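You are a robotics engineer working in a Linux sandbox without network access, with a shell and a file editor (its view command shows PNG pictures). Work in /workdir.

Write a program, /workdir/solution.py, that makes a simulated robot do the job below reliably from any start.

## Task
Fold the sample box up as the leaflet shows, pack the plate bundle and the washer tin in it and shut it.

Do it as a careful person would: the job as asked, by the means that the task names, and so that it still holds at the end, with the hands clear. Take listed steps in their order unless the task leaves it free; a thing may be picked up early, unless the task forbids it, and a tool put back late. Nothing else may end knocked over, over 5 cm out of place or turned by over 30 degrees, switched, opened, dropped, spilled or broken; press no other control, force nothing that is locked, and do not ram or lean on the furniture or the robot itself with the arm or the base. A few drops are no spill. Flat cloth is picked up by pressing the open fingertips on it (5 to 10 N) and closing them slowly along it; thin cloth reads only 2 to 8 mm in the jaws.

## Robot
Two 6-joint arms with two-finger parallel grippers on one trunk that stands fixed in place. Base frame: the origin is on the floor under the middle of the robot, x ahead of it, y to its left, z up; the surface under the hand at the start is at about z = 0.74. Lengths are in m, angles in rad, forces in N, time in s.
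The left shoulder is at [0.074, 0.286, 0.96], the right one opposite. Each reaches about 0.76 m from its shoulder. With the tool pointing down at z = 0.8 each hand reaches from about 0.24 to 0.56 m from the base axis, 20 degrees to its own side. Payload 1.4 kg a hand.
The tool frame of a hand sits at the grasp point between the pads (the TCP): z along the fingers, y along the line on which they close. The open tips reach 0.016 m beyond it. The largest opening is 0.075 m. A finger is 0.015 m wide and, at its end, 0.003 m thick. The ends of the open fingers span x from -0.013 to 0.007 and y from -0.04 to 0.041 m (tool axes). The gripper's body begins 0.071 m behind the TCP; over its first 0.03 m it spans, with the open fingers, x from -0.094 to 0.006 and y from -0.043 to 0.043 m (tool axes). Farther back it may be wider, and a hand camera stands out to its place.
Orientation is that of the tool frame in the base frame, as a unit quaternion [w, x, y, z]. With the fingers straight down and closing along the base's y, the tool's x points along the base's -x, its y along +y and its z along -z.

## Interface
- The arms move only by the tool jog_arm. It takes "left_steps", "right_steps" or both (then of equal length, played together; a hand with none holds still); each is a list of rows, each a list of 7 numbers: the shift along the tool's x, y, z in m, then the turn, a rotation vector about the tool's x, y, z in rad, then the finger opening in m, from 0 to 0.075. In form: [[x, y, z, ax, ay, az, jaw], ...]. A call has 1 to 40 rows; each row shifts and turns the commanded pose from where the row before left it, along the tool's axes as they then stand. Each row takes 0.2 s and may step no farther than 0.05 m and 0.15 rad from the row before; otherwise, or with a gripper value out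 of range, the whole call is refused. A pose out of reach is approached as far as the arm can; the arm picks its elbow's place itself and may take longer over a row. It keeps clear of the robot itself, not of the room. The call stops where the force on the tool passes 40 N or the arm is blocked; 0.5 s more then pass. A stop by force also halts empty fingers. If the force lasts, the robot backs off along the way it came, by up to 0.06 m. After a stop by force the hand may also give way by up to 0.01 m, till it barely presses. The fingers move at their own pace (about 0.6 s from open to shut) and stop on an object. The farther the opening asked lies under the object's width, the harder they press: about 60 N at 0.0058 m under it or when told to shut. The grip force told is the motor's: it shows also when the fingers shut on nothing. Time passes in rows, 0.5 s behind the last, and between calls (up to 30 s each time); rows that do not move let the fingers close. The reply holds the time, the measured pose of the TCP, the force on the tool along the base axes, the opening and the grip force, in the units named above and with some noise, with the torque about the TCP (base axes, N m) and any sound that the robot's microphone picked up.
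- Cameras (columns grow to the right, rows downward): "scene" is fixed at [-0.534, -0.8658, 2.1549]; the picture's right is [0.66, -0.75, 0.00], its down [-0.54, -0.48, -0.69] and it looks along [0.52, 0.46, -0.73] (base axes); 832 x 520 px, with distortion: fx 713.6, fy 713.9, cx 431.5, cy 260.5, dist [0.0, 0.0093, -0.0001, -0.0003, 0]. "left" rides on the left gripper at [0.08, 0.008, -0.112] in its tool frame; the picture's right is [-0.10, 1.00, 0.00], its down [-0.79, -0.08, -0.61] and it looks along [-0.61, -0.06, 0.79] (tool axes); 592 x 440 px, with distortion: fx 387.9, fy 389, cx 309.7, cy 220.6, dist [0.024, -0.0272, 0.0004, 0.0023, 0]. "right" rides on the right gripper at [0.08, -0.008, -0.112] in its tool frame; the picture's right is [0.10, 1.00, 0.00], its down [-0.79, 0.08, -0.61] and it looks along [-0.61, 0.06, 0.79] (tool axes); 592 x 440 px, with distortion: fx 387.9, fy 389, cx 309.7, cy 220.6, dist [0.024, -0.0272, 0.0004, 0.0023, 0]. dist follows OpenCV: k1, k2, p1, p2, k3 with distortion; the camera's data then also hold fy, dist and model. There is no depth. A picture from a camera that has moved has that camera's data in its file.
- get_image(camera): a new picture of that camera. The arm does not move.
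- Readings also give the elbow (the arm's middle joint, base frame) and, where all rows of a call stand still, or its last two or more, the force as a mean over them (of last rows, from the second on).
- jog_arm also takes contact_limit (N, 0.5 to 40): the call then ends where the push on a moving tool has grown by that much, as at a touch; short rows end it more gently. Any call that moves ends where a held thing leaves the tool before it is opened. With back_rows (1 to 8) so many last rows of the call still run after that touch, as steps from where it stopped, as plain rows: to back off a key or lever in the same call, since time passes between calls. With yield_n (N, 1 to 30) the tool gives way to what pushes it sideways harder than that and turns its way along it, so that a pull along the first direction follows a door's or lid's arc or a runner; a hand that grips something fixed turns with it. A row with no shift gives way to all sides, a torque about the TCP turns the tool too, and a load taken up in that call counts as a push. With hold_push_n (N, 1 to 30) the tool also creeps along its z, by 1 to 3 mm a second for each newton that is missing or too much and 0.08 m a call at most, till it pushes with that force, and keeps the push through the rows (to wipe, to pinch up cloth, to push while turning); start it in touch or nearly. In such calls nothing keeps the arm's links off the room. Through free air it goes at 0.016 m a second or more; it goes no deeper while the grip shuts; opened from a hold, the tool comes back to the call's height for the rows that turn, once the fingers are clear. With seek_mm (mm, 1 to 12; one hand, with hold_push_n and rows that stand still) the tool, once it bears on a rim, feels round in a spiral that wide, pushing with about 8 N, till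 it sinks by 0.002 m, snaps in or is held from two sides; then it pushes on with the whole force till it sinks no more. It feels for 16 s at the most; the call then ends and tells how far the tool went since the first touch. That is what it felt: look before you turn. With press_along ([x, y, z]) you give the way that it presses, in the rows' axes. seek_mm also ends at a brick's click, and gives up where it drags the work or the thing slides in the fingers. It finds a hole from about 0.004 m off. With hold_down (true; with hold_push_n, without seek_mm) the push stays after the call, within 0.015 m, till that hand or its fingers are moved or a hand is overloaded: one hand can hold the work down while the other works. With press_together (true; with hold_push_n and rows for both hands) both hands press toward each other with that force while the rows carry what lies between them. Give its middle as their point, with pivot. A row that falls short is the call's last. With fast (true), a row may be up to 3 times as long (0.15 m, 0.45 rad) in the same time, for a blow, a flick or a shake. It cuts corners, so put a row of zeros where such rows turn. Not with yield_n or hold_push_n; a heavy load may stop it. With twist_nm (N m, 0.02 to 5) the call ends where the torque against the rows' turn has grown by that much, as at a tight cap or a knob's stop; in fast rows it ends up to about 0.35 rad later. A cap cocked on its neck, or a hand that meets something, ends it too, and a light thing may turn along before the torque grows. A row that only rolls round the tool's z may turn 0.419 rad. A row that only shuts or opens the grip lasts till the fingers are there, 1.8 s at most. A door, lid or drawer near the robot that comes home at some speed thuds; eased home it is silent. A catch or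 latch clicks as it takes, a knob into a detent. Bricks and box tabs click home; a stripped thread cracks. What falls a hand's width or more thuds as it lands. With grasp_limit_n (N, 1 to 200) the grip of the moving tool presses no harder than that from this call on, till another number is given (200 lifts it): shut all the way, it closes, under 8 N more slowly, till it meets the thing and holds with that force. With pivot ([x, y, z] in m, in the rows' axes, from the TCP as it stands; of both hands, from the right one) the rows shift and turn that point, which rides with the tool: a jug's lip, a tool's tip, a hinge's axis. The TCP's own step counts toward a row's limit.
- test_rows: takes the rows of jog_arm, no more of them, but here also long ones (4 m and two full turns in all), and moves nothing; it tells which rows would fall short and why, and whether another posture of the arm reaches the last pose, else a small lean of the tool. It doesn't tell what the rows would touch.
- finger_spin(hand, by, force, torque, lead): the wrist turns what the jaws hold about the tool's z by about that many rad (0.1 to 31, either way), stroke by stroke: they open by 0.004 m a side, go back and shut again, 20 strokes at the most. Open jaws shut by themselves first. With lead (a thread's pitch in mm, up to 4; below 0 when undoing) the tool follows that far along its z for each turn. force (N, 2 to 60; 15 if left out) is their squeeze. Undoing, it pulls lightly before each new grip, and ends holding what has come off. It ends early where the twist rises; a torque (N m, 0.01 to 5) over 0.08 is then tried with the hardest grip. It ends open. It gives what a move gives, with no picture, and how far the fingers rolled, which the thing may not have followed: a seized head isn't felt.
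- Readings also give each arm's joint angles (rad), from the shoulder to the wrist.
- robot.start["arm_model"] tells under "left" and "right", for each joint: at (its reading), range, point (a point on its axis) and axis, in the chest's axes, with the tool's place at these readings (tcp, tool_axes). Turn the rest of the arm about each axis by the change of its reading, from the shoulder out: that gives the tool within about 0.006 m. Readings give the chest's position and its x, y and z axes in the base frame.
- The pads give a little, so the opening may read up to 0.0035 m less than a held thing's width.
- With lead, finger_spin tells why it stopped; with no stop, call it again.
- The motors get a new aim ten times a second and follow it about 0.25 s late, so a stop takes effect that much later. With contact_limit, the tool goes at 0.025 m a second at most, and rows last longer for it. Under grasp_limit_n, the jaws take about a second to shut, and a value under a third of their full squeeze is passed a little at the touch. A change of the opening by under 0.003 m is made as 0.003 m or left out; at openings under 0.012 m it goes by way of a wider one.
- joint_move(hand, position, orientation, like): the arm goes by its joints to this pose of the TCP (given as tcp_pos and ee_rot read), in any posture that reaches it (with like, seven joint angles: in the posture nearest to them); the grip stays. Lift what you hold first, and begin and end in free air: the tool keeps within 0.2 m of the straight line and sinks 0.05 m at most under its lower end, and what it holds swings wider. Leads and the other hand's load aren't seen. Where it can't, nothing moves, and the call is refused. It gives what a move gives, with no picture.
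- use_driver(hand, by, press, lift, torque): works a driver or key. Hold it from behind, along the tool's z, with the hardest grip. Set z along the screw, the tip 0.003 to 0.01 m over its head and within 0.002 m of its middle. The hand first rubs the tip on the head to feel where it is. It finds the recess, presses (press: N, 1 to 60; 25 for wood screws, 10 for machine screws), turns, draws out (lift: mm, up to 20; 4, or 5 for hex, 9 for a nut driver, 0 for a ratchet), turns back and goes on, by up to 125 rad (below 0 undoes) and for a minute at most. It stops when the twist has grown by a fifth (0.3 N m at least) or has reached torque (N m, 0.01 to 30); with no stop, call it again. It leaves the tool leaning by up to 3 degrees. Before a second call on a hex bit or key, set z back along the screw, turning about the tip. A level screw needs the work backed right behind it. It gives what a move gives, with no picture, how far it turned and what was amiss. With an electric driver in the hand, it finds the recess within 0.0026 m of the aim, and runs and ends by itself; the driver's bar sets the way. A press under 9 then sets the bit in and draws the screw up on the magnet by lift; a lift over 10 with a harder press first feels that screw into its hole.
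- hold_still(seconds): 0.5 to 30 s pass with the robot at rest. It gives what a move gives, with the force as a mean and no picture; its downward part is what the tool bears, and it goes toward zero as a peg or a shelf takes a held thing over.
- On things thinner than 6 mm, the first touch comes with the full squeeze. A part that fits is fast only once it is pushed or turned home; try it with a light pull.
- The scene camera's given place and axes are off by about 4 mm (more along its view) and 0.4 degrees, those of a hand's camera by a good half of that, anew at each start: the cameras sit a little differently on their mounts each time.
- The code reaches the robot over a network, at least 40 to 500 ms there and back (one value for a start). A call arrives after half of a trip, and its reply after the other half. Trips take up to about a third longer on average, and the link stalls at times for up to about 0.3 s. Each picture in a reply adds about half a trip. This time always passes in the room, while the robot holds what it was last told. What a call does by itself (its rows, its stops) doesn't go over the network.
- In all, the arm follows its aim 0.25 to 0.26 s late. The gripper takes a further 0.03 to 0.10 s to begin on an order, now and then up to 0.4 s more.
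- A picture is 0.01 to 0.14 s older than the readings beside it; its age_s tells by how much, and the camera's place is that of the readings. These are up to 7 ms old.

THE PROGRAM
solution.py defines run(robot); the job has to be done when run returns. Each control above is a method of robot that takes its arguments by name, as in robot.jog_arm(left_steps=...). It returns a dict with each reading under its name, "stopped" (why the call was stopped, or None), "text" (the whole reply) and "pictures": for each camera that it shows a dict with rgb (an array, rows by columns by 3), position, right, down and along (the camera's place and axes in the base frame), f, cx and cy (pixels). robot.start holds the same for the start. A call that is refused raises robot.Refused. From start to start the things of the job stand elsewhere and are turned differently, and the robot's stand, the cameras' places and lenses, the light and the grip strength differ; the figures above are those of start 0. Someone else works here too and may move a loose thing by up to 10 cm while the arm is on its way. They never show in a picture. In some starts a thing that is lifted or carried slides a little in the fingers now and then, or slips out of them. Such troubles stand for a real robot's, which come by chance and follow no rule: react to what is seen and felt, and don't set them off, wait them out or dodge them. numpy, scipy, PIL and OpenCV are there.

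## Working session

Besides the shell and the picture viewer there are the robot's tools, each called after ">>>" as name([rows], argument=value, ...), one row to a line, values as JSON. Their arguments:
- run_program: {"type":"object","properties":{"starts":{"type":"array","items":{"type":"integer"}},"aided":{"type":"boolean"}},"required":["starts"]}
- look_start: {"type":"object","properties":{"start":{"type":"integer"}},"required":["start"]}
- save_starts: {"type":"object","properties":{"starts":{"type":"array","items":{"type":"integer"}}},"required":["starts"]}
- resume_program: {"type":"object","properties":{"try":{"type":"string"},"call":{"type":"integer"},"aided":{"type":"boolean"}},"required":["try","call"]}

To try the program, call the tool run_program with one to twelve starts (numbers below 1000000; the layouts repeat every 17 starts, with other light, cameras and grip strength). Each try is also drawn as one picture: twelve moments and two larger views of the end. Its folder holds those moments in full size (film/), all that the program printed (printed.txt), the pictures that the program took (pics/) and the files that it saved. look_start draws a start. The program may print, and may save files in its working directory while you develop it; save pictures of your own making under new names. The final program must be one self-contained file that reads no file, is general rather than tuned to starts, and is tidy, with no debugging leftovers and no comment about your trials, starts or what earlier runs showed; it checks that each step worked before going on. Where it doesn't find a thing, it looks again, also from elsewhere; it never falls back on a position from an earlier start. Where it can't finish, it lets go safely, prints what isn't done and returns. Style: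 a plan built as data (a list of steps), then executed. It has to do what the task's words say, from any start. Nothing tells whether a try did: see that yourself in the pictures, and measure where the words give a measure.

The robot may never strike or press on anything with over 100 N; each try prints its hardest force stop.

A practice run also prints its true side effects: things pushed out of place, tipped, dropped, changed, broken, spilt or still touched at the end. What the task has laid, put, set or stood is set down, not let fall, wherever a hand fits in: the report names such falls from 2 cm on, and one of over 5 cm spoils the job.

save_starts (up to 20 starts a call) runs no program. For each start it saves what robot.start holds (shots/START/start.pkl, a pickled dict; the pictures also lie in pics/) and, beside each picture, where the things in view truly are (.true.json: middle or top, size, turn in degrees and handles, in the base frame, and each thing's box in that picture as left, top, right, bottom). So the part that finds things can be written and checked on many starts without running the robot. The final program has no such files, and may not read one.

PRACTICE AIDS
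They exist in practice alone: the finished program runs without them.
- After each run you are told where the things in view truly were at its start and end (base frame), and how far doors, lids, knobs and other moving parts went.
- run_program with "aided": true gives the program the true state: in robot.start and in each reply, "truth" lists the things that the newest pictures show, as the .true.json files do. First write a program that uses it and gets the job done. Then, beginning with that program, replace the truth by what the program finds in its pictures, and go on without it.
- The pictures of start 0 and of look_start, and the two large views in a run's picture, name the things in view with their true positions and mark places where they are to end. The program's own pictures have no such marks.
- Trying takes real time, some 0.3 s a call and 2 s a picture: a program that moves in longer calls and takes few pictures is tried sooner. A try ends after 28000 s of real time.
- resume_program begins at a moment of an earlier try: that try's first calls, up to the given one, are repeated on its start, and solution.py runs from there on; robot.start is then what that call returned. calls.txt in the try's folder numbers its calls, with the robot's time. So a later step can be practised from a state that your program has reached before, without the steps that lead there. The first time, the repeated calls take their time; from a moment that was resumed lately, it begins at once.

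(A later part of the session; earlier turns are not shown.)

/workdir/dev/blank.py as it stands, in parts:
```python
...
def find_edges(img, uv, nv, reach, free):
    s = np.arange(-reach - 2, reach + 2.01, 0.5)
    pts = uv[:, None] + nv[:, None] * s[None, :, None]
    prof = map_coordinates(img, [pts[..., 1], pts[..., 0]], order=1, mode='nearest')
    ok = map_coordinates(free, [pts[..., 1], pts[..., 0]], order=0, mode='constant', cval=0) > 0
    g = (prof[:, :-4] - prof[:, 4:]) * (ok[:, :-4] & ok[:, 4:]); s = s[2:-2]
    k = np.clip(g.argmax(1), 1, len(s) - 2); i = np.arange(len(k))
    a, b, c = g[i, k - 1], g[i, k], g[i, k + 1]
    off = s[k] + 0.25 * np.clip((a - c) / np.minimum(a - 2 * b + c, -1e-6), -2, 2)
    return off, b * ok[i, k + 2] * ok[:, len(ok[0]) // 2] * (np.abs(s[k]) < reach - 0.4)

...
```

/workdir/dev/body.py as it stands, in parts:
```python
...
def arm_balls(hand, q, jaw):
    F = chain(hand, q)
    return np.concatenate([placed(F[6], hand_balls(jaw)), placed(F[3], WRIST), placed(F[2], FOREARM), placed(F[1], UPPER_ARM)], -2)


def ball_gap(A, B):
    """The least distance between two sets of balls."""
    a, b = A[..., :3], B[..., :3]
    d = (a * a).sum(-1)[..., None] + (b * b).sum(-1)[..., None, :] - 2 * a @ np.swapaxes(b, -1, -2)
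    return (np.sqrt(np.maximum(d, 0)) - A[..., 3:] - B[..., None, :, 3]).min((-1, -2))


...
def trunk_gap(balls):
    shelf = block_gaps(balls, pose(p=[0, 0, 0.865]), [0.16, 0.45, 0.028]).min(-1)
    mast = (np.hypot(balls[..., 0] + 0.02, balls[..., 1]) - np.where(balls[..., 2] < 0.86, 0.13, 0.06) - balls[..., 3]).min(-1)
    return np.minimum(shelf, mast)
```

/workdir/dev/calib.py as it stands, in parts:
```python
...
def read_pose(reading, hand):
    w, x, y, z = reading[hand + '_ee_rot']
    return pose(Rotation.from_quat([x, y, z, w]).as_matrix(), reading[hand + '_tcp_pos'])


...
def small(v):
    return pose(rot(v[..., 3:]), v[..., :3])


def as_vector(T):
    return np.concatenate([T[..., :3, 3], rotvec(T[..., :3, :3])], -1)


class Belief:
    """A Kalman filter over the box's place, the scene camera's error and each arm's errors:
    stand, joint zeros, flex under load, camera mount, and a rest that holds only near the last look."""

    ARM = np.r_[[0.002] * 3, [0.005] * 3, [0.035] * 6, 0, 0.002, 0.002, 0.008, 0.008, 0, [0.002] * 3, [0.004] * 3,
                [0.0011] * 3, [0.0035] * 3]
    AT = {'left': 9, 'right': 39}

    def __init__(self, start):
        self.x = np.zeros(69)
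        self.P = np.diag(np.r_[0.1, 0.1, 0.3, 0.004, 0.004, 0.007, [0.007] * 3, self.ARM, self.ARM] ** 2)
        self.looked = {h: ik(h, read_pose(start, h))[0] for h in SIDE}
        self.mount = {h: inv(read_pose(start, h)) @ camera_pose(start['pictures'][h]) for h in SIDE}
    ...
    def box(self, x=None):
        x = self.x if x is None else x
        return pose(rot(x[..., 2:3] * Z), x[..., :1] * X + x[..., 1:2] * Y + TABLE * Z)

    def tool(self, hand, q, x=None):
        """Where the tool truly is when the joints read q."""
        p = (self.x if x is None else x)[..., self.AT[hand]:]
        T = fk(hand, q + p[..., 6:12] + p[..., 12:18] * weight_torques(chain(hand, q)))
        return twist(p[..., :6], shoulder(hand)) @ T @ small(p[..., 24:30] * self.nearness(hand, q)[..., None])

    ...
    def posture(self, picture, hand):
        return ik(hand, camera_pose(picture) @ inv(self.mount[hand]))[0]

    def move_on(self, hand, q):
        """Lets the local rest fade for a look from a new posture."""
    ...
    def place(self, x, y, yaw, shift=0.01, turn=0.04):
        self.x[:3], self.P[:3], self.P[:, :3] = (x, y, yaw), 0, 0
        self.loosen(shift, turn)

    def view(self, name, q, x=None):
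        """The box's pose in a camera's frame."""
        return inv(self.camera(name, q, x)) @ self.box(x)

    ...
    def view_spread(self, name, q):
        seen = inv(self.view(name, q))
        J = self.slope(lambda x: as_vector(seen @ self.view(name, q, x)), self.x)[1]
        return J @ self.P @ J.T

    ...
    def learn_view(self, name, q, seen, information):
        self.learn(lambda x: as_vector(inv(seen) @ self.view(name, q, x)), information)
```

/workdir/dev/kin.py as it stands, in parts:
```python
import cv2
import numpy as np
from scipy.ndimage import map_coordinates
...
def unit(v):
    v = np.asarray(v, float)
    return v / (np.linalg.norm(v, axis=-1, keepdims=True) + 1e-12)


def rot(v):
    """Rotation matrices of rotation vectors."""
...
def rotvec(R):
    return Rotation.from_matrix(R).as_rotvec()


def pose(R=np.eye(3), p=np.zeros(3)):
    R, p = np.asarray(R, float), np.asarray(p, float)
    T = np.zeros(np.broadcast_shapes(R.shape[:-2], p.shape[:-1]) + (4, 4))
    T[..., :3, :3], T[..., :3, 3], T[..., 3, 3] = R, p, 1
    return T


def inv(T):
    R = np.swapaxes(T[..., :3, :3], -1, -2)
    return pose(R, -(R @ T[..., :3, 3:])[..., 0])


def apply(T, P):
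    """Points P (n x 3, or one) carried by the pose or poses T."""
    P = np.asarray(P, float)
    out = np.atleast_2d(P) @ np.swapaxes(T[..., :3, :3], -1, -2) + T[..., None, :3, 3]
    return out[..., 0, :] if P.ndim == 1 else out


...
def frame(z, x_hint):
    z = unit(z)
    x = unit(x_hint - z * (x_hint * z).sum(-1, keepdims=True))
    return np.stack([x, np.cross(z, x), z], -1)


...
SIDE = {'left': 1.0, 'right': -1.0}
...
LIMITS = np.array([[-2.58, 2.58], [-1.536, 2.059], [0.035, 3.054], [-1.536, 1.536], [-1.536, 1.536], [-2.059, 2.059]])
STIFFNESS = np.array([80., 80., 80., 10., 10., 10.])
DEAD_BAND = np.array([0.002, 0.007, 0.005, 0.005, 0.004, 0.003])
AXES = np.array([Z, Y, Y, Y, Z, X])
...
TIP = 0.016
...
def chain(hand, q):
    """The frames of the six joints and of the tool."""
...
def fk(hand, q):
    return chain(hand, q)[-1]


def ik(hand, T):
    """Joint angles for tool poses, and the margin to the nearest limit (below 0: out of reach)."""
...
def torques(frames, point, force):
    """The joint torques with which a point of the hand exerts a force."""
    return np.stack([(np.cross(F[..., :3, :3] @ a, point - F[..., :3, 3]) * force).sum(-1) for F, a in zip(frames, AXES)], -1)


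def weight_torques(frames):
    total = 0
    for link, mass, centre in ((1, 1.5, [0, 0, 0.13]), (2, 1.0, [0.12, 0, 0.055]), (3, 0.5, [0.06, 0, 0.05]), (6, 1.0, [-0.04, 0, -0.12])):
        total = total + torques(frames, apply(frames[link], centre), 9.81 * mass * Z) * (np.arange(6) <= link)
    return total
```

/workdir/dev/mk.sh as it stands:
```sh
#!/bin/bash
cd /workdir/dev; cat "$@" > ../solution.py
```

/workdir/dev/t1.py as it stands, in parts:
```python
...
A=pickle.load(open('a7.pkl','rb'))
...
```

```bash
cd /workdir/dev; python3 - <<'E'
s=open('calib.py').read()
s=s.replace("[0.035] * 6, 0, 0.002, 0.002, 0.008, 0.008, 0, [0.002] * 3","[0.035] * 6, FLEX * [0, 1, 1, 0.4, 0.4, 0], [0.002] * 3")
s=s.replace("""    def tool(self, hand, q, x=None):
        \"\"\"Where the tool truly is when the joints read q.\"\"\"
        p = (self.x if x is None else x)[..., self.AT[hand]:]
        T = fk(hand, q + p[..., 6:12] + p[..., 12:18] * weight_torques(chain(hand, q)))""","""    def tool(self, hand, q, x=None):
        \"\"\"Where the tool truly is when the joints read q.\"\"\"
        p = (self.x if x is None else x)[..., self.AT[hand]:]
        T = fk(hand, q + p[..., 6:12] - (FLEX + p[..., 12:18]) * weight_torques(chain(hand, q)))""")
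open('calib.py','w').write(s)
s=open('kin.py').read()
s=s.replace("DEAD_BAND =","FLEX = np.array([0.0008, 0.0008, 0.0008, 0.011, 0.011, 0.011])\nDEAD_BAND =")
s=s.replace("import cv2\n","from collections import namedtuple\n\nimport cv2\n")
open('kin.py','w').write(s)
E
python3 t1.py
cat > flat.py <<'E'


CARD = 0.003
WING = [(82.2, 143.5), (90, 145), (98, 150.5), (108, 159), (116, 170), (129.5, 194), (129.5, 265), (82.2, 282.5)]
HALF = [(0, -198.2), (31, -198.2), (33.5, -201.5), (62.5, -201.5), (65, -198.2), (81.3, -198.2), (84.6, -140), (87, -138.3),
        (131, -138.3), (140.3, -119.5), (140.3, -78.2), (141.8, -78.2), (141.8, 78.2), (140.3, 78.2), (140.3, 119.5), (131, 138.3),
        (83.3, 138.3), (83.3, 143.5)] + WING[1:-1] + [(83.3, 282.2), (83.3, 290.5), (77.3, 290.5), (66, 336), (0, 336)]
OUTLINE = np.array(HALF[1:-1] + [(-x, y) for x, y in HALF[-2:0:-1]]) / 1000


def project(picture, P):
    """The pixels of points given in the camera's frame."""
    z = np.maximum(P[..., 2], 1e-3)
    x, y = np.clip(P[..., 0] / z, -1.3, 1.3), np.clip(P[..., 1] / z, -1.3, 1.3)
    k1, k2, p1, p2, k3 = picture.get('dist', np.zeros(5))
    r = x * x + y * y
    g = 1 + r * (k1 + r * (k2 + r * k3))
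    return np.stack([picture['f'] * (x * g + 2 * p1 * x * y + p2 * (r + 2 * x * x)) + picture['cx'],
                     picture.get('fy', picture['f']) * (y * g + p1 * (r + 2 * y * y) + 2 * p2 * x * y) + picture['cy']], -1)


def edge_points(poly, step):
    P, N = [], []
    for a, b in zip(poly, np.roll(poly, -1, 0)):
        L = np.linalg.norm(b - a)
        if L < 0.007: continue
        d = (b - a) / L
        for t in np.linspace(0.002, L - 0.002, max(int(L / step), 2)):
            P.append([*(a + d * t), CARD]); N.append([d[1], -d[0], 0])
    return np.array(P), np.array(N)


def find_edges(img, uv, nv, reach, free):
    s = np.arange(-reach - 2, reach + 2.01, 0.5)
    pts = uv[:, None] + nv[:, None] * s[None, :, None]
    prof = map_coordinates(img, [pts[..., 1], pts[..., 0]], order=1, mode='nearest')
    ok = map_coordinates(free, [pts[..., 1], pts[..., 0]], order=0, mode='constant', cval=0) > 0
    g = (prof[:, :-4] - prof[:, 4:]) * (ok[:, :-4] & ok[:, 4:]); s = s[2:-2]
    k = np.clip(g.argmax(1), 1, len(s) - 2); i = np.arange(len(k))
    a, b, c = g[i, k - 1], g[i, k], g[i, k + 1]
    off = s[k] + 0.25 * np.clip((a - c) / np.minimum(a - 2 * b + c, -1e-6), -2, 2)
    return off, b * ok[i, k + 2] * ok[:, len(ok[0]) // 2] * (np.abs(s[k]) < reach - 0.4)


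def free_mask(cam, T, jaw):
    h, w = cam['rgb'].shape[:2]
    free = np.ones((h, w), np.uint8)
    for s in (-1, 1):
        y = s * jaw / 2
        P = [[x, y + s * t, z] for x, t, z in ((0.008, -0.001, 0.017), (0.008, 0.004, 0.017), (-0.01, -0.001, 0.017), (-0.01, 0.004, 0.017), (0.008, 0.019, -0.071),
                                               (0.008, -0.001, -0.071), (-0.09, -0.001, -0.062), (-0.09, 0.017, -0.062), (0.008, 0.016, -0.045))]
        cv2.fillConvexPoly(free, cv2.convexHull(project(cam, apply(T, P)).astype(np.int32)), 0)
    P = [[x, y, z] for x in (0.008, -0.09) for y in (-0.056, 0.056) for z in (-0.069, -0.09)]
    cv2.fillConvexPoly(free, cv2.convexHull(project(cam, apply(T, P)).astype(np.int32)), 0)
    free = cv2.erode(free, np.ones((13, 13), np.uint8))
    free[:2] = free[-2:] = 0; free[:, :2] = free[:, -2:] = 0
    return free


def fit_flat(cam, V, spread, free, reaches=(40, 30, 20, 12, 8, 5, 3, 3)):
    P, N = edge_points(OUTLINE, 0.004)
    img = cv2.GaussianBlur(cam['rgb'][:, :, 2].astype(np.float32), (0, 0), 0.8)
    tot = np.zeros(6); prior = np.linalg.inv(spread * 2)
    for reach in reaches:
        T = V @ small(tot)
        W = apply(T, P); uv = project(cam, W)
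        tv = project(cam, apply(T, P + 0.001 * np.cross(N, Z))) - uv
        nv = unit(np.column_stack([tv[:, 1], -tv[:, 0]]))
        nv *= np.sign(((project(cam, apply(T, P + 0.001 * N)) - uv) * nv).sum(1))[:, None]
        off, g = find_edges(img, uv, nv, reach, free)
        use = (g > 15) & (W[:, 2] > 0.03)
        if use.sum() < 15: return None
        J = ((project(cam, apply(T @ small(np.eye(6) * 1e-5), P[use])) - uv[use]) * nv[use]).sum(-1).T / 1e-5
        r = off[use]; d = np.zeros(6)
        for s in (reach, reach / 2, reach / 3, max(reach / 5, 0.7)):
            w = 1 / (1 + ((r - J @ d) / s) ** 2) ** 2 / max(1, reach / 4) ** 2
            H = J.T @ (w[:, None] * J)
            d = np.linalg.solve(H + prior, J.T @ (w * r) - prior @ tot)
        tot += d
    res = r - J @ d
    return dict(T=V @ small(tot), H=H, n=int((np.abs(res) < 1.5).sum()), of=len(res), rms=float(np.sqrt(np.median(res ** 2))))
E
cat > rig.py <<'E'


# ---------------------------------------------------------------- moving the arms

Aim = namedtuple('Aim', 'pose jaw force', defaults=(np.zeros(3),))


class Failure(Exception):
    """A step did not work."""


def tips_at(R, point, across=0.0):
    """The tool pose that puts the finger ends (or the point that far across them) there."""
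    return pose(R, point - R @ np.array([0, across, TIP]))


def blend(A, B, share):
    """Poses between A and B; the finger ends go straight."""
    R = A[:3, :3] @ rot(share[:, None] * rotvec(A[:3, :3].T @ B[:3, :3]))
    a, b = apply(A, TIP * Z), apply(B, TIP * Z)
    return tips_at(R, a + share[:, None] * (b - a))


class Rig:
    """Moves the soft arms to true poses: it asks for as much more as friction and the wanted force take up."""

    def __init__(self, robot):
        self.robot, self.reading, self.belief = robot, robot.start, Belief(robot.start)
        self.sent = {h: read_pose(robot.start, h) for h in SIDE}
        self.q = {h: self.joints(h) for h in SIDE}
        self.lag = {h: np.zeros(6) for h in SIDE}
        self.aim = {h: Aim(self.belief.tool(h, self.q[h]), min(0.075, robot.start[h + '_grip_width'])) for h in SIDE}

    def joints(self, hand):
        return ik(hand, read_pose(self.reading, hand))[0]

    def load(self, hand):
        """The joint torques with which the arm presses."""
        return STIFFNESS * (ik(hand, self.sent[hand])[0] - self.joints(hand))

    def tool(self, hand):
        return self.belief.tool(hand, self.joints(hand) - FLEX * self.load(hand))

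    def tips(self, hand):
        return apply(self.tool(hand), TIP * Z)

    def anchor(self, hand):
        """Makes the commanded pose known."""
        T = read_pose(self.reading, hand)
        x, y, z, w = Rotation.from_matrix(T[:3, :3]).as_quat()
        self.reading = self.robot.joint_move(hand=hand, position=T[:3, 3].tolist(), orientation=[w, x, y, z])
        self.sent[hand], self.q[hand] = T, ik(hand, T)[0]

    def commands(self, hand, qs, forces):
        frames = chain(hand, qs)
        push = torques(frames, apply(frames[6], TIP * Z), forces) * (1 / STIFFNESS + FLEX)
        out = []
        for q, extra in zip(qs, push):
            self.lag[hand] = np.clip(self.lag[hand] + 4 * (q - self.q[hand]), -DEAD_BAND, DEAD_BAND)
            self.q[hand] = q
            out.append(np.clip(q + extra + self.lag[hand], LIMITS[:, 0] + 0.01, LIMITS[:, 1] - 0.01))
        return fk(hand, np.array(out))

    def play(self, tracks, **options):
        """Runs {hand: (joint angles, openings, forces)}, a row for each."""
        goals = {h: self.commands(h, qs, forces) for h, (qs, _, forces) in tracks.items()}
        rows = {h: [] for h in tracks}
        for i in range(len(next(iter(goals.values())))):
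            steps = [as_vector(inv(self.sent[h]) @ goals[h][i]) for h in tracks]
            n = 1 + int(max(max(np.linalg.norm(s[:3]) / 0.045, np.linalg.norm(s[3:]) / 0.14) for s in steps))
            for h in tracks:
                for T in blend(self.sent[h], goals[h][i], np.arange(1, n + 1) / n):
                    rows[h].append(as_vector(inv(self.sent[h]) @ T).tolist() + [float(tracks[h][1][i])])
                    self.sent[h] = T
        for i in range(0, len(next(iter(rows.values()))), 40):
            self.reading = self.robot.jog_arm(**{h + '_steps': r[i:i + 40] for h, r in rows.items()}, **options)
            if self.reading['stopped'] or 'out of reach' in self.reading['text']:
                raise Failure('an arm was stopped: ' + (self.reading['stopped'] or self.reading['text']))

    def move(self, ways, step=0.02, turn=0.12, **options):
        """Leads the hands through {hand: [aims]} in straight lines, in step with each other."""
        poses, jaws, forces = ({h: [] for h in ways} for _ in range(3))
        for aims in zip(*ways.values()):
            n = 1
            for h, aim in zip(ways, aims):
                now = self.aim[h]
                n = max(n, np.linalg.norm(apply(aim.pose, TIP * Z) - apply(now.pose, TIP * Z)) / step,
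                        np.linalg.norm(as_vector(inv(now.pose) @ aim.pose)[3:]) / turn, np.linalg.norm(aim.force - now.force) / 3)
            share = np.arange(1, np.ceil(n) + 1) / np.ceil(n)
            for h, aim in zip(ways, aims):
                now, self.aim[h] = self.aim[h], aim
                poses[h] += list(blend(now.pose, aim.pose, share))
                jaws[h] += list(now.jaw + share * (aim.jaw - now.jaw))
                forces[h] += list(now.force + share[:, None] * (aim.force - now.force))
        tracks = {}
        for h in ways:
            qs, margin = self.belief.joints(h, np.array(poses[h]))
            if margin.min() < 0:
                raise Failure('the %s hand cannot reach' % h)
            tracks[h] = qs, jaws[h], np.array(forces[h])
        self.play(tracks, **options)

    def swing(self, aims):
        """Leads the hands to {hand: aim} by their joints."""
        ends = {h: self.belief.joints(h, aim.pose)[0] for h, aim in aims.items()}
        n = 1 + int(max(np.abs(ends[h] - self.q[h]).max() for h in aims) / 0.1)
        self.play({h: (np.linspace(self.q[h], ends[h], n + 1)[1:], [aim.jaw] * n, np.zeros((n, 3))) for h, aim in aims.items()})
        self.aim.update(aims)
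E
cat > xp.py <<'E'


import pickle, os, time
np.set_printoptions(precision=1, suppress=True, linewidth=200)
class Counter:
    def __init__(s, r, n=0): s.r, s.n, s.start, s.Refused = r, n, r.start, r.Refused
    def __getattr__(s, k):
        f = getattr(s.r, k)
        def g(**kw):
            s.n += 1; return f(**kw)
        return g
def save(rig):
    d = {k: v for k, v in rig.__dict__.items() if k not in ('robot', 'belief', 'reading')}
    d['aim'] = {h: tuple(a) for h, a in d['aim'].items()}
    pickle.dump((d, rig.belief.__dict__, rig.robot.n), open('state%03d.pkl' % rig.robot.n, 'wb')); print('== saved call', rig.robot.n)
def restore(robot, path):
    d, b, n = pickle.load(open(path, 'rb'))
    rig = Rig.__new__(Rig); rig.__dict__.update(d); rig.belief = Belief.__new__(Belief); rig.belief.__dict__.update(b)
    rig.aim = {h: Aim(*a) for h, a in rig.aim.items()}
    rig.robot = Counter(robot, n); rig.reading = robot.start
    return rig
def things(r):
    t = r.get('truth') or []
    return {x['name']: x for x in (t['things'] if isinstance(t, dict) else t)}
def short(n): return ''.join(w[0] for w in n.split()[2:]) if n.count(' ') > 2 else n[11:]
def tell(rig, cam='scene', label=''):
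    r = rig.robot.get_image(camera=cam); t = things(r); x = t.get('sample box')
    print('  #%d' % rig.robot.n, label, {short(n): v['now'] for n, v in t.items() if abs(v.get('now', 0)) > 0.5 and n.startswith('sample')}, x and (x['centre'], x['yaw'], x['tilt']))
    return r
def show(rig, *hands):
    B = rig.belief.box()
    for h in hands:
        print('  %.0fs' % rig.reading['time'], h[0], 'tips', apply(inv(B), rig.tips(h)) * 1000, 'aim', apply(inv(B) @ rig.aim[h].pose, TIP * Z) * 1000, 'F', B[:3, :3].T @ rig.reading[h + '_contact_force'], 'w %.1f' % (rig.reading[h + '_grip_width'] * 1000))
def look_flat(rig, h):
    cam = rig.robot.get_image(camera=h)['pictures'][h]; b = rig.belief
    q = b.posture(cam, h); b.move_on(h, q); V = b.view(h, q)
    f = fit_flat(cam, V, b.view_spread(h, q), free_mask(cam, inv(b.mount[h]), rig.reading[h + '_grip_width']))
    if f is None: print('  look failed'); return
    tipc = apply(inv(b.mount[h]), TIP * Z)
    print('  look', h[0], f['n'], f['of'], '%.2f' % f['rms'], (apply(inv(f['T']), tipc) - apply(inv(V), tipc)) * 1000)
    b.learn_view(h, q, f['T'], f['H'])
def at(rig, x, y, z): return apply(rig.belief.box(), np.array([x, y, z]) / 1000)
def along(rig, x, y, z): return rig.belief.box()[:3, :3] @ np.array([x, y, z], float)
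PARK = {h: Aim(tips_at(frame(-Z, -X - 0.6 * SIDE[h] * Y), np.array([0.28, 0.50 * SIDE[h], 0.98])), 0.075) for h in SIDE}
def begin(robot, views=5):
    rig = Rig(Counter(robot)); x = things(robot.start)['sample box']
    rig.belief.place(*x['centre'][:2], np.radians(x['yaw']), 0.002, 0.01)
    for h in SIDE: rig.anchor(h)
    rig.move({h: [PARK[h]] for h in SIDE}, step=0.04); show(rig, *SIDE)
    rng = np.random.default_rng(1); B = rig.belief.box()
    for h in SIDE:
        n = 0
        while n < views:
            R = frame(np.array([rng.uniform(-.5, .5), rng.uniform(-.8, .8), -1]), rot(Z * rng.uniform(-2.2, 2.2)) @ -X)
            aim = at(rig, rng.uniform(-40, 40), rng.uniform(-100, 250), 0)
            T = pose(R); view = R @ unit([-0.45, 0, 0.9]); hgt = rng.uniform(0.22, 0.32)
            if view[2] > -0.7: continue
            T[:3, 3] = aim + view * hgt / view[2] - R @ [0.08, 0, -0.112]
            q, m = ik(h, T); Bl = arm_balls(h, np.linspace(rig.q[h], q, 12), 0.075)
            if m < 0.15 or trunk_gap(Bl).min() < 0.02 or (Bl[..., 2] - Bl[..., 3]).min() < 0.79 or (Bl[..., 0] + Bl[..., 3] - (Bl[..., 2] - 0.74) * 0.5).max() > B[0, 3] + 0.15: continue
            n += 1; rig.swing({h: Aim(T, 0.075)}); show(rig, h); look_flat(rig, h)
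        rig.swing({h: PARK[h]})
    save(rig); return rig
E
cat > e8.py <<'E'
def run(robot):
    rig = begin(robot)
    tell(rig); save(rig)
E
./mk.sh kin.py body.py calib.py flat.py rig.py xp.py e8.py
```

```text
012_start11 0.26459360122680664 err [11.   8.4  5.   4.8  0.7  3.3  2.9  0.9  3.1  1.1  1.9  0.7  4.9  3.6  1.6  2.1  1.3  3.   1.8  2.1  1.4  2.1  5.2  2.6  3.4  3.6  2.2  1.8  1.   1.5  2.   7.9  2.2  1.1  0.4  2.1  2.   2.8  1.8
  2.8  1.7  1.6  2.   0.7]
 rms late [1.5 1.7 1.2] box [-5.7  1. ]
  stand [ 0.5 -2.  -0.9] [ 0.1 -0.9  0. ] zero [ 0.5  0.2  0.   1.9  1.1 -4.5] flex [ 0.  -0.3  0.2  2.3  2.8  0. ] mount [-1.1 -0.5 -4.4] [-0.2  0.1  0. ]
  stand [-0.1  1.8 -2.7] [-0.2 -0.6  0. ] zero [ 1.1 -1.4  1.  -0.7 -1.9 -2.6] flex [ 0.   0.4 -0.  -1.2 -0.3  0. ] mount [ 1.1 -0.3  1.6] [-0.   0.2  0.1]
012_start12 0.25605249404907227 err [12.4  4.6  4.4  1.2  3.   4.9  3.   0.6  2.9  1.2  4.   3.6  1.9  2.2  1.3  2.3  1.9  1.   1.3  5.6  2.7  4.3  7.9  7.4  2.8  2.   2.8  3.4  1.   1.6  1.3  0.7  3.3  4.   1.2  1.7  2.1  1.9  1.9
  3.1  0.8  2.3  1.6  1. ]
 rms late [1.4 1.6 1.2] box [ -5.8 -11.9]
  stand [-0.3 -0.   0.1] [ 0.1 -0.6 -0. ] zero [-1.5 -0.1 -0.2  0.2  0.6 -3.7] flex [ 0.   0.1  0.1 -1.   4.   0. ] mount [2.  3.3 0.9] [-0.1 -0.1 -0.2]
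  stand [ 0.8  0.3 -3.5] [-0.5 -0.4 -0. ] zero [-0.9 -0.9  0.7  2.9 -1.4 -0.6] flex [ 0.   0.3 -0.2 -0.1  2.8  0. ] mount [ 0.4 -2.2  0.7] [0.1 0.2 0.1]
```

>>> run_program(starts=[1], aided=true)

```text
start 1: the program ran to its end; ended at 45 s after 26 calls; force stops 0; side effects: none; picture: runs/013_start1/film.png
truly, at the start (base frame, m): sample box middle [0.411, 0.174, 0.741], turned 177.0 degrees; plate bundle middle [0.301, -0.339, 0.748], turned 134.0 degrees; sample box inside top [0.411, 0.172, 0.743], turned 177.0 degrees; washer tin middle [0.417, -0.276, 0.748], turned -96.0 degrees; sample box right back ear middle [0.292, 0.072, 0.741], turned to 0.0 degrees (shut 90.0, open 0.0); sample box right side middle [0.297, 0.179, 0.741], turned to -0.0 degrees (shut 90.0, open 0.0); sample box back wall middle [0.406, 0.065, 0.741], turned to -0.0 degrees (shut 90.0, open 0.0); sample box right lid wing middle [0.298, -0.038, 0.741], turned to 0.0 degrees (shut 90.0, open 0.0); sample box lid middle [0.401, -0.039, 0.741], turned to 0.0 degrees (shut 90.0, open 0.0); sample box right front ear middle [0.302, 0.287, 0.741], turned to -0.0 degrees (shut 90.0, open 0.0); sample box front wall middle [0.416, 0.283, 0.741], turned to -0.0 degrees (shut 90.0, open 0.0); sample box left back ear middle [0.52, 0.062, 0.741], turned to 0.0 degrees (shut 90.0, open 0.0); sample box left side middle [0.525, 0.169, 0.741], turned to -0.0 degrees (shut 90.0, open 0.0); sample box wall top middle [0.417, 0.314, 0.741], turned to -0.0 degrees (shut 90.0, open 0.0); sample box left lid wing middle [0.504, -0.047, 0.741], turned to 0.0 degrees (shut 90.0, open 0.0); sample box lid flap middle [0.396, -0.138, 0.741], turned to 0.0 degrees (shut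 90.0, open 0.0)
truly, at the end (base frame, m): sample box middle [0.411, 0.174, 0.741], turned 177.0 degrees; plate bundle middle [0.301, -0.339, 0.748], turned 134.0 degrees; sample box inside top [0.411, 0.172, 0.743], turned 177.0 degrees; washer tin middle [0.417, -0.276, 0.748], turned -96.0 degrees; folded work shirt middle [0.39, 0.546, 0.769], turned -89.0 degrees; sample box inner wall middle [0.418, 0.345, 0.741], turned to -0.0 degrees (shut 90.0, open 0.0); sample box right front ear middle [0.302, 0.287, 0.741], turned to -0.0 degrees (shut 90.0, open 0.0); sample box wall top middle [0.417, 0.314, 0.741], turned to -0.0 degrees (shut 90.0, open 0.0); sample box front wall middle [0.416, 0.283, 0.741], turned to -0.0 degrees (shut 90.0, open 0.0); sample box right side middle [0.297, 0.179, 0.741], turned to -0.0 degrees (shut 90.0, open 0.0); sample box left front ear middle [0.529, 0.276, 0.741], turned to -0.0 degrees (shut 90.0, open 0.0); ear defenders middle [0.0, -0.85, 1.001], turned 170.0 degrees
truly, parts that move: sample box right back ear turns from 90 (shut) to 0 (open) degrees: 0 at the start, 0 to 0 on the way, 0 at the end; sample box right side turns from 90 (shut) to 0 (open) degrees: -0 at the start, -0 to -0 on the way, -0 at the end; sample box back wall turns from 90 (shut) to 0 (open) degrees: -0 at the start, -0 to -0 on the way, -0 at the end; sample box right lid wing turns from 90 (shut) to 0 (open) degrees: 0 at the start, 0 to 0 on the way, 0 at the end; sample box lid turns from 90 (shut) to 0 (open) degrees: 0 at the start, 0 to 0 on the way, 0 at the end; sample box right front ear turns from 90 (shut) to 0 (open) degrees: -0 at the start, -0 to -0 on the way, -0 at the end; sample box front wall turns from 90 (shut)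 to 0 (open) degrees: -0 at the start, -0 to -0 on the way, -0 at the end; sample box left back ear turns from 90 (shut) to 0 (open) degrees: 0 at the start, 0 to 0 on the way, 0 at the end
  4s l tips [ 150.1 -320.   238.9] aim [ 147.9 -318.7  240. ] F [ 0.4  2.3 -1.3] w 74.9
  4s r tips [ 95.2 679.5 238.5] aim [ 95.5 679.9 240. ] F [-0.7  0.9  0.1] w 74.9
  8s l tips [108.9 168.5 173.5] aim [110.1 166.2 174.6] F [-0.5  0.6  1.2] w 74.9
  look l 139 140 0.17 [  0.3 -11.3  -4.7]
  10s l tips [100.9  49.5 185.5] aim [100.7  48.8 184.4] F [-0.6  1.4  0.3] w 74.9
  look l 179 184 0.13 [-2.5  3.4  1.9]
  13s l tips [ 18.7  78.9 146.6] aim [ 18.9  79.9 148.5] F [ 2.1 -0.3  0.1] w 74.9
  look l 98 102 0.22 [-0.8  0.2  4.2]
  16s l tips [ 34.3 134.6 112.2] aim [ 35.7 134.6 113.1] F [ 0.6 -0.7  0.3] w 74.9
  look l 98 101 0.26 [-0.6  0.4  0.3]
  18s l tips [ 19.8   3.3 111.9] aim [ 18.6   3.4 112.8] F [ 0.5  0.4 -0.4] w 74.9
  look l 41 41 0.12 [0.4 2.1 1.6]
  26s r tips [ 51.3 193.8 140.2] aim [ 49.9 194.2 141.6] F [-0.3 -0.6  0.1] w 74.9
  look r 182 183 0.19 [-1.1 -2.9  5.8]
  32s r tips [ 40.5 102.1  93.8] aim [ 41.2 102.4  93.7] F [ 0.  -0.9 -0.5] w 74.9
  look r 83 87 0.13 [-2.6 -0.8  1.3]
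  34s r tips [106.4 117.8 203.9] aim [106.5 116.2 203.9] F [-0.7 -2.5 -1.4] w 74.9
  look r 160 160 0.12 [-0.9  0.2 -2.1]
  37s r tips [ 87.2 193.5 152.8] aim [ 86.6 194.3 152.7] F [-0.1  2.6 -0.2] w 74.9
  look r 75 75 0.18 [ 1.1 -0.  -1. ]
  41s r tips [ 30.8 227.  170.7] aim [ 31.1 227.2 170.1] F [-2.1 -0.9  1. ] w 74.9
  look r 203 207 0.13 [ 0.7 -1.4  0.8]
== saved call 25
  #26  {} ([0.411, 0.174, 0.741], 177.0, 0)
== saved call 26
```

```bash
cd /workdir/dev; cat >> xp.py <<'E'
def best(rig, h, Ts, jaw, others=None, cost=0):
    q, m = rig.belief.joints(h, Ts); Bl = arm_balls(h, q, jaw)
    s = np.minimum(m / 0.3, trunk_gap(Bl) / 0.03)
    if others is not None: s = np.minimum(s, ball_gap(Bl, others) / 0.04)
    s = np.minimum(s, 1) - cost; k = s.argmax(); print('  best', h, k, 'margin %.2f' % m[k], 'score %.2f' % s[k], q[k]); return Ts[k]
def leans(rig, amax=0.8):
    out = []; c = []
    for a in np.arange(0, amax, 0.1):
        for d in np.arange(0, 6.28, 0.4):
            for r in np.arange(0, 6.28, 0.3):
                out.append(rot(a * np.array([np.cos(d), np.sin(d), 0])) @ frame(-Z, np.array([np.cos(r), np.sin(r), 0]))); c.append(a)
    return np.array(out), np.array(c)
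def up(T, d): return pose(p=d * Z) @ T
E
cat > e9.py <<'E'
def run(robot):
    rig = restore(robot, '/workdir/runs/013_start1/state026.pkl')
    s = 1; L, H = 'left', 'right'
    out = along(rig, s, 0, 0); lean = 0.25
    z = -Z * np.cos(lean) - out * np.sin(lean)
    Rs = np.array([frame(z, along(rig, 0, k, 0)) for k in (1, -1)])
    def lift(R, x, zz, y=-20): return tips_at(R, at(rig, s * x, y, zz), 0.0375 * np.sign(R[:, 1] @ out))
    R = best(rig, L, np.array([lift(R, 148, 0) for R in Rs]), 0.075)[:3, :3]
    oth = np.vstack([arm_balls(L, rig.belief.joints(L, lift(R, x, zz))[0], 0.075) for x, zz in ((148, 0), (86, 55), (50, 30))])
    Rh, c = leans(rig); ok = np.abs(Rh[:, 2, 1]) < 0.05; Rh, c = Rh[ok], c[ok]
    Th = best(rig, H, tips_at(Rh, at(rig, -30, 70, 3)), 0.06, oth, c * 0.5)
    rig.swing({L: Aim(up(lift(R, 148, 0), 0.04), 0.075), H: Aim(up(Th, 0.04), 0.06)}); show(rig, L, H)
    look_flat(rig, L); look_flat(rig, H)
    rig.move({H: [Aim(Th, 0.06), Aim(Th, 0.06, -15 * Z)], L: [Aim(lift(R, 150, 8), 0.075), Aim(lift(R, 150, 0), 0.075, -2 * Z)]}, step=0.01); show(rig, L, H)
    tell(rig, L); save(rig)
    F = 5
    rig.move({H: [Aim(Th, 0.06, -15 * Z + F * out)], L: [Aim(lift(R, 141.8, 0), 0.075, -1 * Z - F * out)]}, step=0.003); show(rig, L, H)
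    tell(rig, L); save(rig)
    for a in (5, 10, 20, 30, 45):
        a = np.radians(a)
        rig.move({L: [Aim(lift(R, 86.5 + 55.3 * np.cos(a), 55.3 * np.sin(a)), 0.075, -F * out + 1.5 * Z)]}, step=0.004); show(rig, L, H)
        tell(rig, L); save(rig)
    tell(rig)
E
./mk.sh kin.py body.py calib.py flat.py rig.py xp.py e9.py
```

```text
(no output)
```

>>> resume_program(try="013_start1", call=26, aided=true)

```text
start 1: the program crashed; ended at 51 s after 3 calls; force stops 0; side effects: none; picture: runs/014_start1/film.png
truly, at the start (base frame, m): sample box middle [0.411, 0.174, 0.741], turned 177.0 degrees; plate bundle middle [0.301, -0.339, 0.748], turned 134.0 degrees; sample box inside top [0.411, 0.172, 0.743], turned 177.0 degrees; washer tin middle [0.417, -0.276, 0.748], turned -96.0 degrees; sample box right back ear middle [0.292, 0.072, 0.741], turned to 0.0 degrees (shut 90.0, open 0.0); sample box right side middle [0.297, 0.179, 0.741], turned to -0.0 degrees (shut 90.0, open 0.0); sample box back wall middle [0.406, 0.065, 0.741], turned to -0.0 degrees (shut 90.0, open 0.0); sample box right lid wing middle [0.298, -0.038, 0.741], turned to 0.0 degrees (shut 90.0, open 0.0); sample box lid middle [0.401, -0.039, 0.741], turned to 0.0 degrees (shut 90.0, open 0.0); sample box right front ear middle [0.302, 0.287, 0.741], turned to -0.0 degrees (shut 90.0, open 0.0); sample box front wall middle [0.416, 0.283, 0.741], turned to -0.0 degrees (shut 90.0, open 0.0); sample box left back ear middle [0.52, 0.062, 0.741], turned to 0.0 degrees (shut 90.0, open 0.0); sample box left side middle [0.525, 0.169, 0.741], turned to -0.0 degrees (shut 90.0, open 0.0); sample box wall top middle [0.417, 0.314, 0.741], turned to -0.0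 degrees (shut 90.0, open 0.0); sample box left lid wing middle [0.504, -0.047, 0.741], turned to 0.0 degrees (shut 90.0, open 0.0); sample box lid flap middle [0.396, -0.138, 0.741], turned to 0.0 degrees (shut 90.0, open 0.0)
truly, at the end (base frame, m): sample box middle [0.411, 0.174, 0.741], turned 177.0 degrees; sample box inside top [0.411, 0.172, 0.743], turned 177.0 degrees; sample box right side middle [0.297, 0.179, 0.741], turned to -0.0 degrees (shut 90.0, open 0.0); sample box back wall middle [0.406, 0.065, 0.741], turned to -0.0 degrees (shut 90.0, open 0.0); sample box right front ear middle [0.302, 0.287, 0.741], turned to -0.0 degrees (shut 90.0, open 0.0); sample box left back ear middle [0.52, 0.062, 0.741], turned to 0.0 degrees (shut 90.0, open 0.0); sample box left side middle [0.525, 0.169, 0.741], turned to -0.0 degrees (shut 90.0, open 0.0); sample box right back ear middle [0.292, 0.072, 0.741], turned to 0.0 degrees (shut 90.0, open 0.0); sample box front wall middle [0.416, 0.283, 0.741], turned to -0.0 degrees (shut 90.0, open 0.0); sample box lid middle [0.401, -0.039, 0.741], turned to 0.0 degrees (shut 90.0, open 0.0); sample box left lid wing middle [0.504, -0.047, 0.741], turned to 0.0 degrees (shut 90.0, open 0.0); sample box wall top middle [0.417, 0.314, 0.741], turned to -0.0 degrees (shut 90.0, open 0.0); sample box inner wall middle [0.418, 0.345, 0.741], turned to -0.0 degrees (shut 90.0, open 0.0); sample box left front ear middle [0.529, 0.276, 0.741], turned to -0.0 degrees (shut 90.0, open 0.0); sample box right lid wing middle [0.298, -0.038, 0.741], turned to 0.0 degrees (shut 90.0, open 0.0); folding leaflet middle [0.683, 0.025, 0.873], turned -98.0 degrees
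truly, parts that move: sample box right back ear turns from 90 (shut) to 0 (open) degrees: 0 at the start, 0 to 0 on the way, 0 at the end; sample box right side turns from 90 (shut) to 0 (open) degrees: -0 at the start, -0 to -0 on the way, -0 at the end; sample box back wall turns from 90 (shut) to 0 (open) degrees: -0 at the start, -0 to -0 on the way, -0 at the end; sample box right lid wing turns from 90 (shut) to 0 (open) degrees: 0 at the start, 0 to 0 on the way, 0 at the end; sample box lid turns from 90 (shut) to 0 (open) degrees: 0 at the start, 0 to 0 on the way, 0 at the end; sample box right front ear turns from 90 (shut) to 0 (open) degrees: -0 at the start, -0 to -0 on the way, -0 at the end; sample box front wall turns from 90 (shut) to 0 (open) degrees: -0 at the start, -0 to -0 on the way, -0 at the end; sample box left back ear turns from 90 (shut) to 0 (open) degrees: 0 at the start, 0 to 0 on the way, 0 at the end
  best left 1 margin 0.50 score 1.00 [-0.7  0.3  2.6  0.1  0.2  1. ]
  best right 450 margin -0.00 score -0.10 [0.7 1.2 0.9 1.  0.2 2.1]
  51s l tips [112.4 -21.3  49.2] aim [111.7 -20.   49.3] F [-0.6 -1.3 -0.1] w 74.9
  51s r tips [-29.5  67.6  40.5] aim [-30.  70.  43.] F [2.7 2.4 0.3] w 60.2
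  look l 95 95 0.26 [-3.3 -0.1  0.5]
  look r 31 32 0.15 [-0.1  2.4 -1.3]
Traceback (most recent call last):
  File "solution.py", line 566, in run
    rig.move({H: [Aim(Th, 0.06), Aim(Th, 0.06, -15 * Z)], L: [Aim(lift(R, 150, 8), 0.075), Aim(lift(R, 150, 0), 0.075, -2 * Z)]}, step=0.01); show(rig, L, H)
    ~~~~~~~~^^^^^^^^^^^^^^^^^^^^^^^^^^^^^^^^^^^^^^^^^^^^^^^^^^^^^^^^^^^^^^^^^^^^^^^^^^^^^^^^^^^^^^^^^^^^^^^^^^^^^^^^^^^^^^^^^^^^^^^^^^^^^^^^
  File "solution.py", line 467, in move
    raise Failure('the %s hand cannot reach' % h)
<run_path>.Failure: the right hand cannot reach
```

```bash
cd /workdir/dev; sed -i 's/ok = np.abs(Rh\[:, 2, 1\]) < 0.05; Rh, c = Rh\[ok\], c\[ok\]/pass/; s/at(rig, -30, 70, 3)), 0.06/at(rig, -55, 50, 3)), 0.0/; s/Th, 0.06/Th, 0.0/g; s/0.04), 0.06/0.04), 0.0/; s/y=-20/y=20/' e9.py; ./mk.sh kin.py body.py calib.py flat.py rig.py xp.py e9.py
```

```text
(no output)
```

>>> resume_program(try="013_start1", call=26, aided=true)

```text
start 1: the program crashed; ended at 58 s after 6 calls; force stops 0; side effects: none; picture: runs/015_start1/film.png
truly, at the start (base frame, m): sample box middle [0.411, 0.174, 0.741], turned 177.0 degrees; plate bundle middle [0.301, -0.339, 0.748], turned 134.0 degrees; sample box inside top [0.411, 0.172, 0.743], turned 177.0 degrees; washer tin middle [0.417, -0.276, 0.748], turned -96.0 degrees; sample box right back ear middle [0.292, 0.072, 0.741], turned to 0.0 degrees (shut 90.0, open 0.0); sample box right side middle [0.297, 0.179, 0.741], turned to -0.0 degrees (shut 90.0, open 0.0); sample box back wall middle [0.406, 0.065, 0.741], turned to -0.0 degrees (shut 90.0, open 0.0); sample box right lid wing middle [0.298, -0.038, 0.741], turned to 0.0 degrees (shut 90.0, open 0.0); sample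 box lid middle [0.401, -0.039, 0.741], turned to 0.0 degrees (shut 90.0, open 0.0); sample box right front ear middle [0.302, 0.287, 0.741], turned to -0.0 degrees (shut 90.0, open 0.0); sample box front wall middle [0.416, 0.283, 0.741], turned to -0.0 degrees (shut 90.0, open 0.0); sample box left back ear middle [0.52, 0.062, 0.741], turned to 0.0 degrees (shut 90.0, open 0.0); sample box left side middle [0.525, 0.169, 0.741], turned to -0.0 degrees (shut 90.0, open 0.0); sample box wall top middle [0.417, 0.314, 0.741], turned to -0.0 degrees (shut 90.0, open 0.0); sample box left lid wing middle [0.504, -0.047, 0.741], turned to 0.0 degrees (shut 90.0, open 0.0); sample box lid flap middle [0.396, -0.138, 0.741], turned to 0.0 degrees (shut 90.0, open 0.0)
truly, at the end (base frame, m): sample box middle [0.411, 0.174, 0.741], turned 177.0 degrees; sample box inside top [0.411, 0.173, 0.743], turned 177.0 degrees; sample box right side middle [0.297, 0.18, 0.742], turned to 0.0 degrees (shut 90.0, open 0.0); sample box left back ear middle [0.52, 0.061, 0.742], turned to 0.1 degrees (shut 90.0, open 0.0); sample box back wall middle [0.406, 0.065, 0.742], turned to 0.0 degrees (shut 90.0, open 0.0); sample box left side middle [0.525, 0.169, 0.742], turned to 0.1 degrees (shut 90.0, open 0.0); sample box right back ear middle [0.292, 0.072, 0.742], turned to 0.1 degrees (shut 90.0, open 0.0); sample box right front ear middle [0.302, 0.287, 0.742], turned to 0.0 degrees (shut 90.0, open 0.0); sample box lid middle [0.401, -0.039, 0.742], turned to -0.1 degrees (shut 90.0, open 0.0); sample box left lid wing middle [0.504, -0.047, 0.742], turned to 0.0 degrees (shut 90.0, open 0.0); sample box front wall middle [0.416, 0.283, 0.742], turned to 0.0 degrees (shut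 90.0, open 0.0); sample box left front ear middle [0.53, 0.276, 0.742], turned to -0.0 degrees (shut 90.0, open 0.0); sample box wall top middle [0.417, 0.314, 0.742], turned to -0.0 degrees (shut 90.0, open 0.0); sample box right lid wing middle [0.298, -0.037, 0.742], turned to -0.0 degrees (shut 90.0, open 0.0); sample box inner wall middle [0.419, 0.345, 0.742], turned to -0.0 degrees (shut 90.0, open 0.0); folding leaflet middle [0.683, 0.025, 0.873], turned -98.0 degrees
truly, parts that move: sample box right back ear turns from 90 (shut) to 0 (open) degrees: 0 at the start, 0 to 0.1 on the way, 0.1 at the end; sample box right side turns from 90 (shut) to 0 (open) degrees: -0 at the start, -0 to -0 on the way, 0 at the end; sample box back wall turns from 90 (shut) to 0 (open) degrees: -0 at the start, -0 to 0.1 on the way, 0 at the end; sample box right lid wing turns from 90 (shut) to 0 (open) degrees: 0 at the start, 0 to 0 on the way, -0 at the end; sample box lid turns from 90 (shut) to 0 (open) degrees: 0 at the start, -0.1 to 0 on the way, -0.1 at the end; sample box right front ear turns from 90 (shut) to 0 (open) degrees: -0 at the start, -0 to -0 on the way, 0 at the end; sample box front wall turns from 90 (shut) to 0 (open) degrees: -0 at the start, -0 to -0 on the way, 0 at the end; sample box left back ear turns from 90 (shut) to 0 (open) degrees: 0 at the start, 0 to 0.1 on the way, 0.1 at the end
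  best left 1 margin 0.61 score 1.00 [-0.8  0.3  2.4  0.1  0.2  0.9]
  best right 2363 margin 0.27 score 0.18 [0.6 1.3 0.9 0.5 0.6 0.6]
  53s l tips [113.5  19.4  49.9] aim [111.7  20.   49.3] F [-0.9 -0.7 -0.1] w 74.9
  53s r tips [-54.7  48.8  42.7] aim [-55.  50.  43.] F [2.8 1.9 0.7] w 0.0
  look l 89 89 0.27 [-2.2  0.3  0.4]
  look r 103 103 0.16 [-1.8  0.8  0. ]
  56s l tips [117.3  18.1  11.9] aim [113.7  20.    9.3] F [ 0.3 -1.1  9.8] w 74.9
  56s r tips [-54.4  47.1   6.5] aim [-55.   49.9   3. ] F [-2.2 -1.3 18.2] w 0.0
  #31  {} ([0.411, 0.174, 0.741], 177.0, 0)
== saved call 31
Traceback (most recent call last):
  File "solution.py", line 569, in run
    rig.move({H: [Aim(Th, 0.0, -15 * Z + F * out)], L: [Aim(lift(R, 141.8, 0), 0.075, -1 * Z - F * out)]}, step=0.003); show(rig, L, H)
    ~~~~~~~~^^^^^^^^^^^^^^^^^^^^^^^^^^^^^^^^^^^^^^^^^^^^^^^^^^^^^^^^^^^^^^^^^^^^^^^^^^^^^^^^^^^^^^^^^^^^^^^^^^^^^^^^^^
  File "solution.py", line 469, in move
    self.play(tracks, **options)
    ~~~~~~~~~^^^^^^^^^^^^^^^^^^^
  File "solution.py", line 446, in play
    raise Failure('an arm was stopped: ' + (self.reading['stopped'] or self.reading['text']))
<run_path>.Failure: an arm was stopped: stopped in row 3 (right hand): the arm was blocked; the commanded pose is now the measured one
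```

```bash
cd /workdir/dev; python3 - <<'E'
s=open('xp.py').read()
s=s.replace("""'w %.1f' % (rig.reading[h + '_grip_width'] * 1000))""","""'w %.1f' % (rig.reading[h + '_grip_width'] * 1000), 'lag %.0fmm %.0fdeg' % tuple(np.linalg.norm(as_vector(inv(rig.sent[h]) @ read_pose(rig.reading, h)).reshape(2, 3), axis=1) * [1000, 57.3]))""")
open('xp.py','w').write(s)
E
cat > e10.py <<'E'
def run(robot):
    rig = restore(robot, '/workdir/runs/015_start1/state031.pkl')
    show(rig, 'left', 'right')
    print(robot.start['text'][:300])
    H = 'right'; Th = rig.aim[H].pose; out = along(rig, 1, 0, 0)
    for F in (0, 1, 2, 3, 4, 5, 6, 7):
        try:
            rig.move({H: [Aim(Th, 0.0, -15 * Z + F * out)]}); show(rig, H); print(rig.load(H) / STIFFNESS * 57.3)
        except Failure as e:
            print(e); show(rig, H); print(rig.reading['text']); break
    H = 'left'; Th = rig.aim[H].pose
    for F in (5, 10, 15, 20, 25, 30):
        try:
            rig.move({H: [Aim(Th, 0.075, -F * Z)]}); show(rig, H); print(rig.load(H) / STIFFNESS * 57.3)
        except Failure as e:
            print(e); show(rig, H); break
E
./mk.sh kin.py body.py calib.py flat.py rig.py xp.py e10.py
```

```text
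(no output)
```

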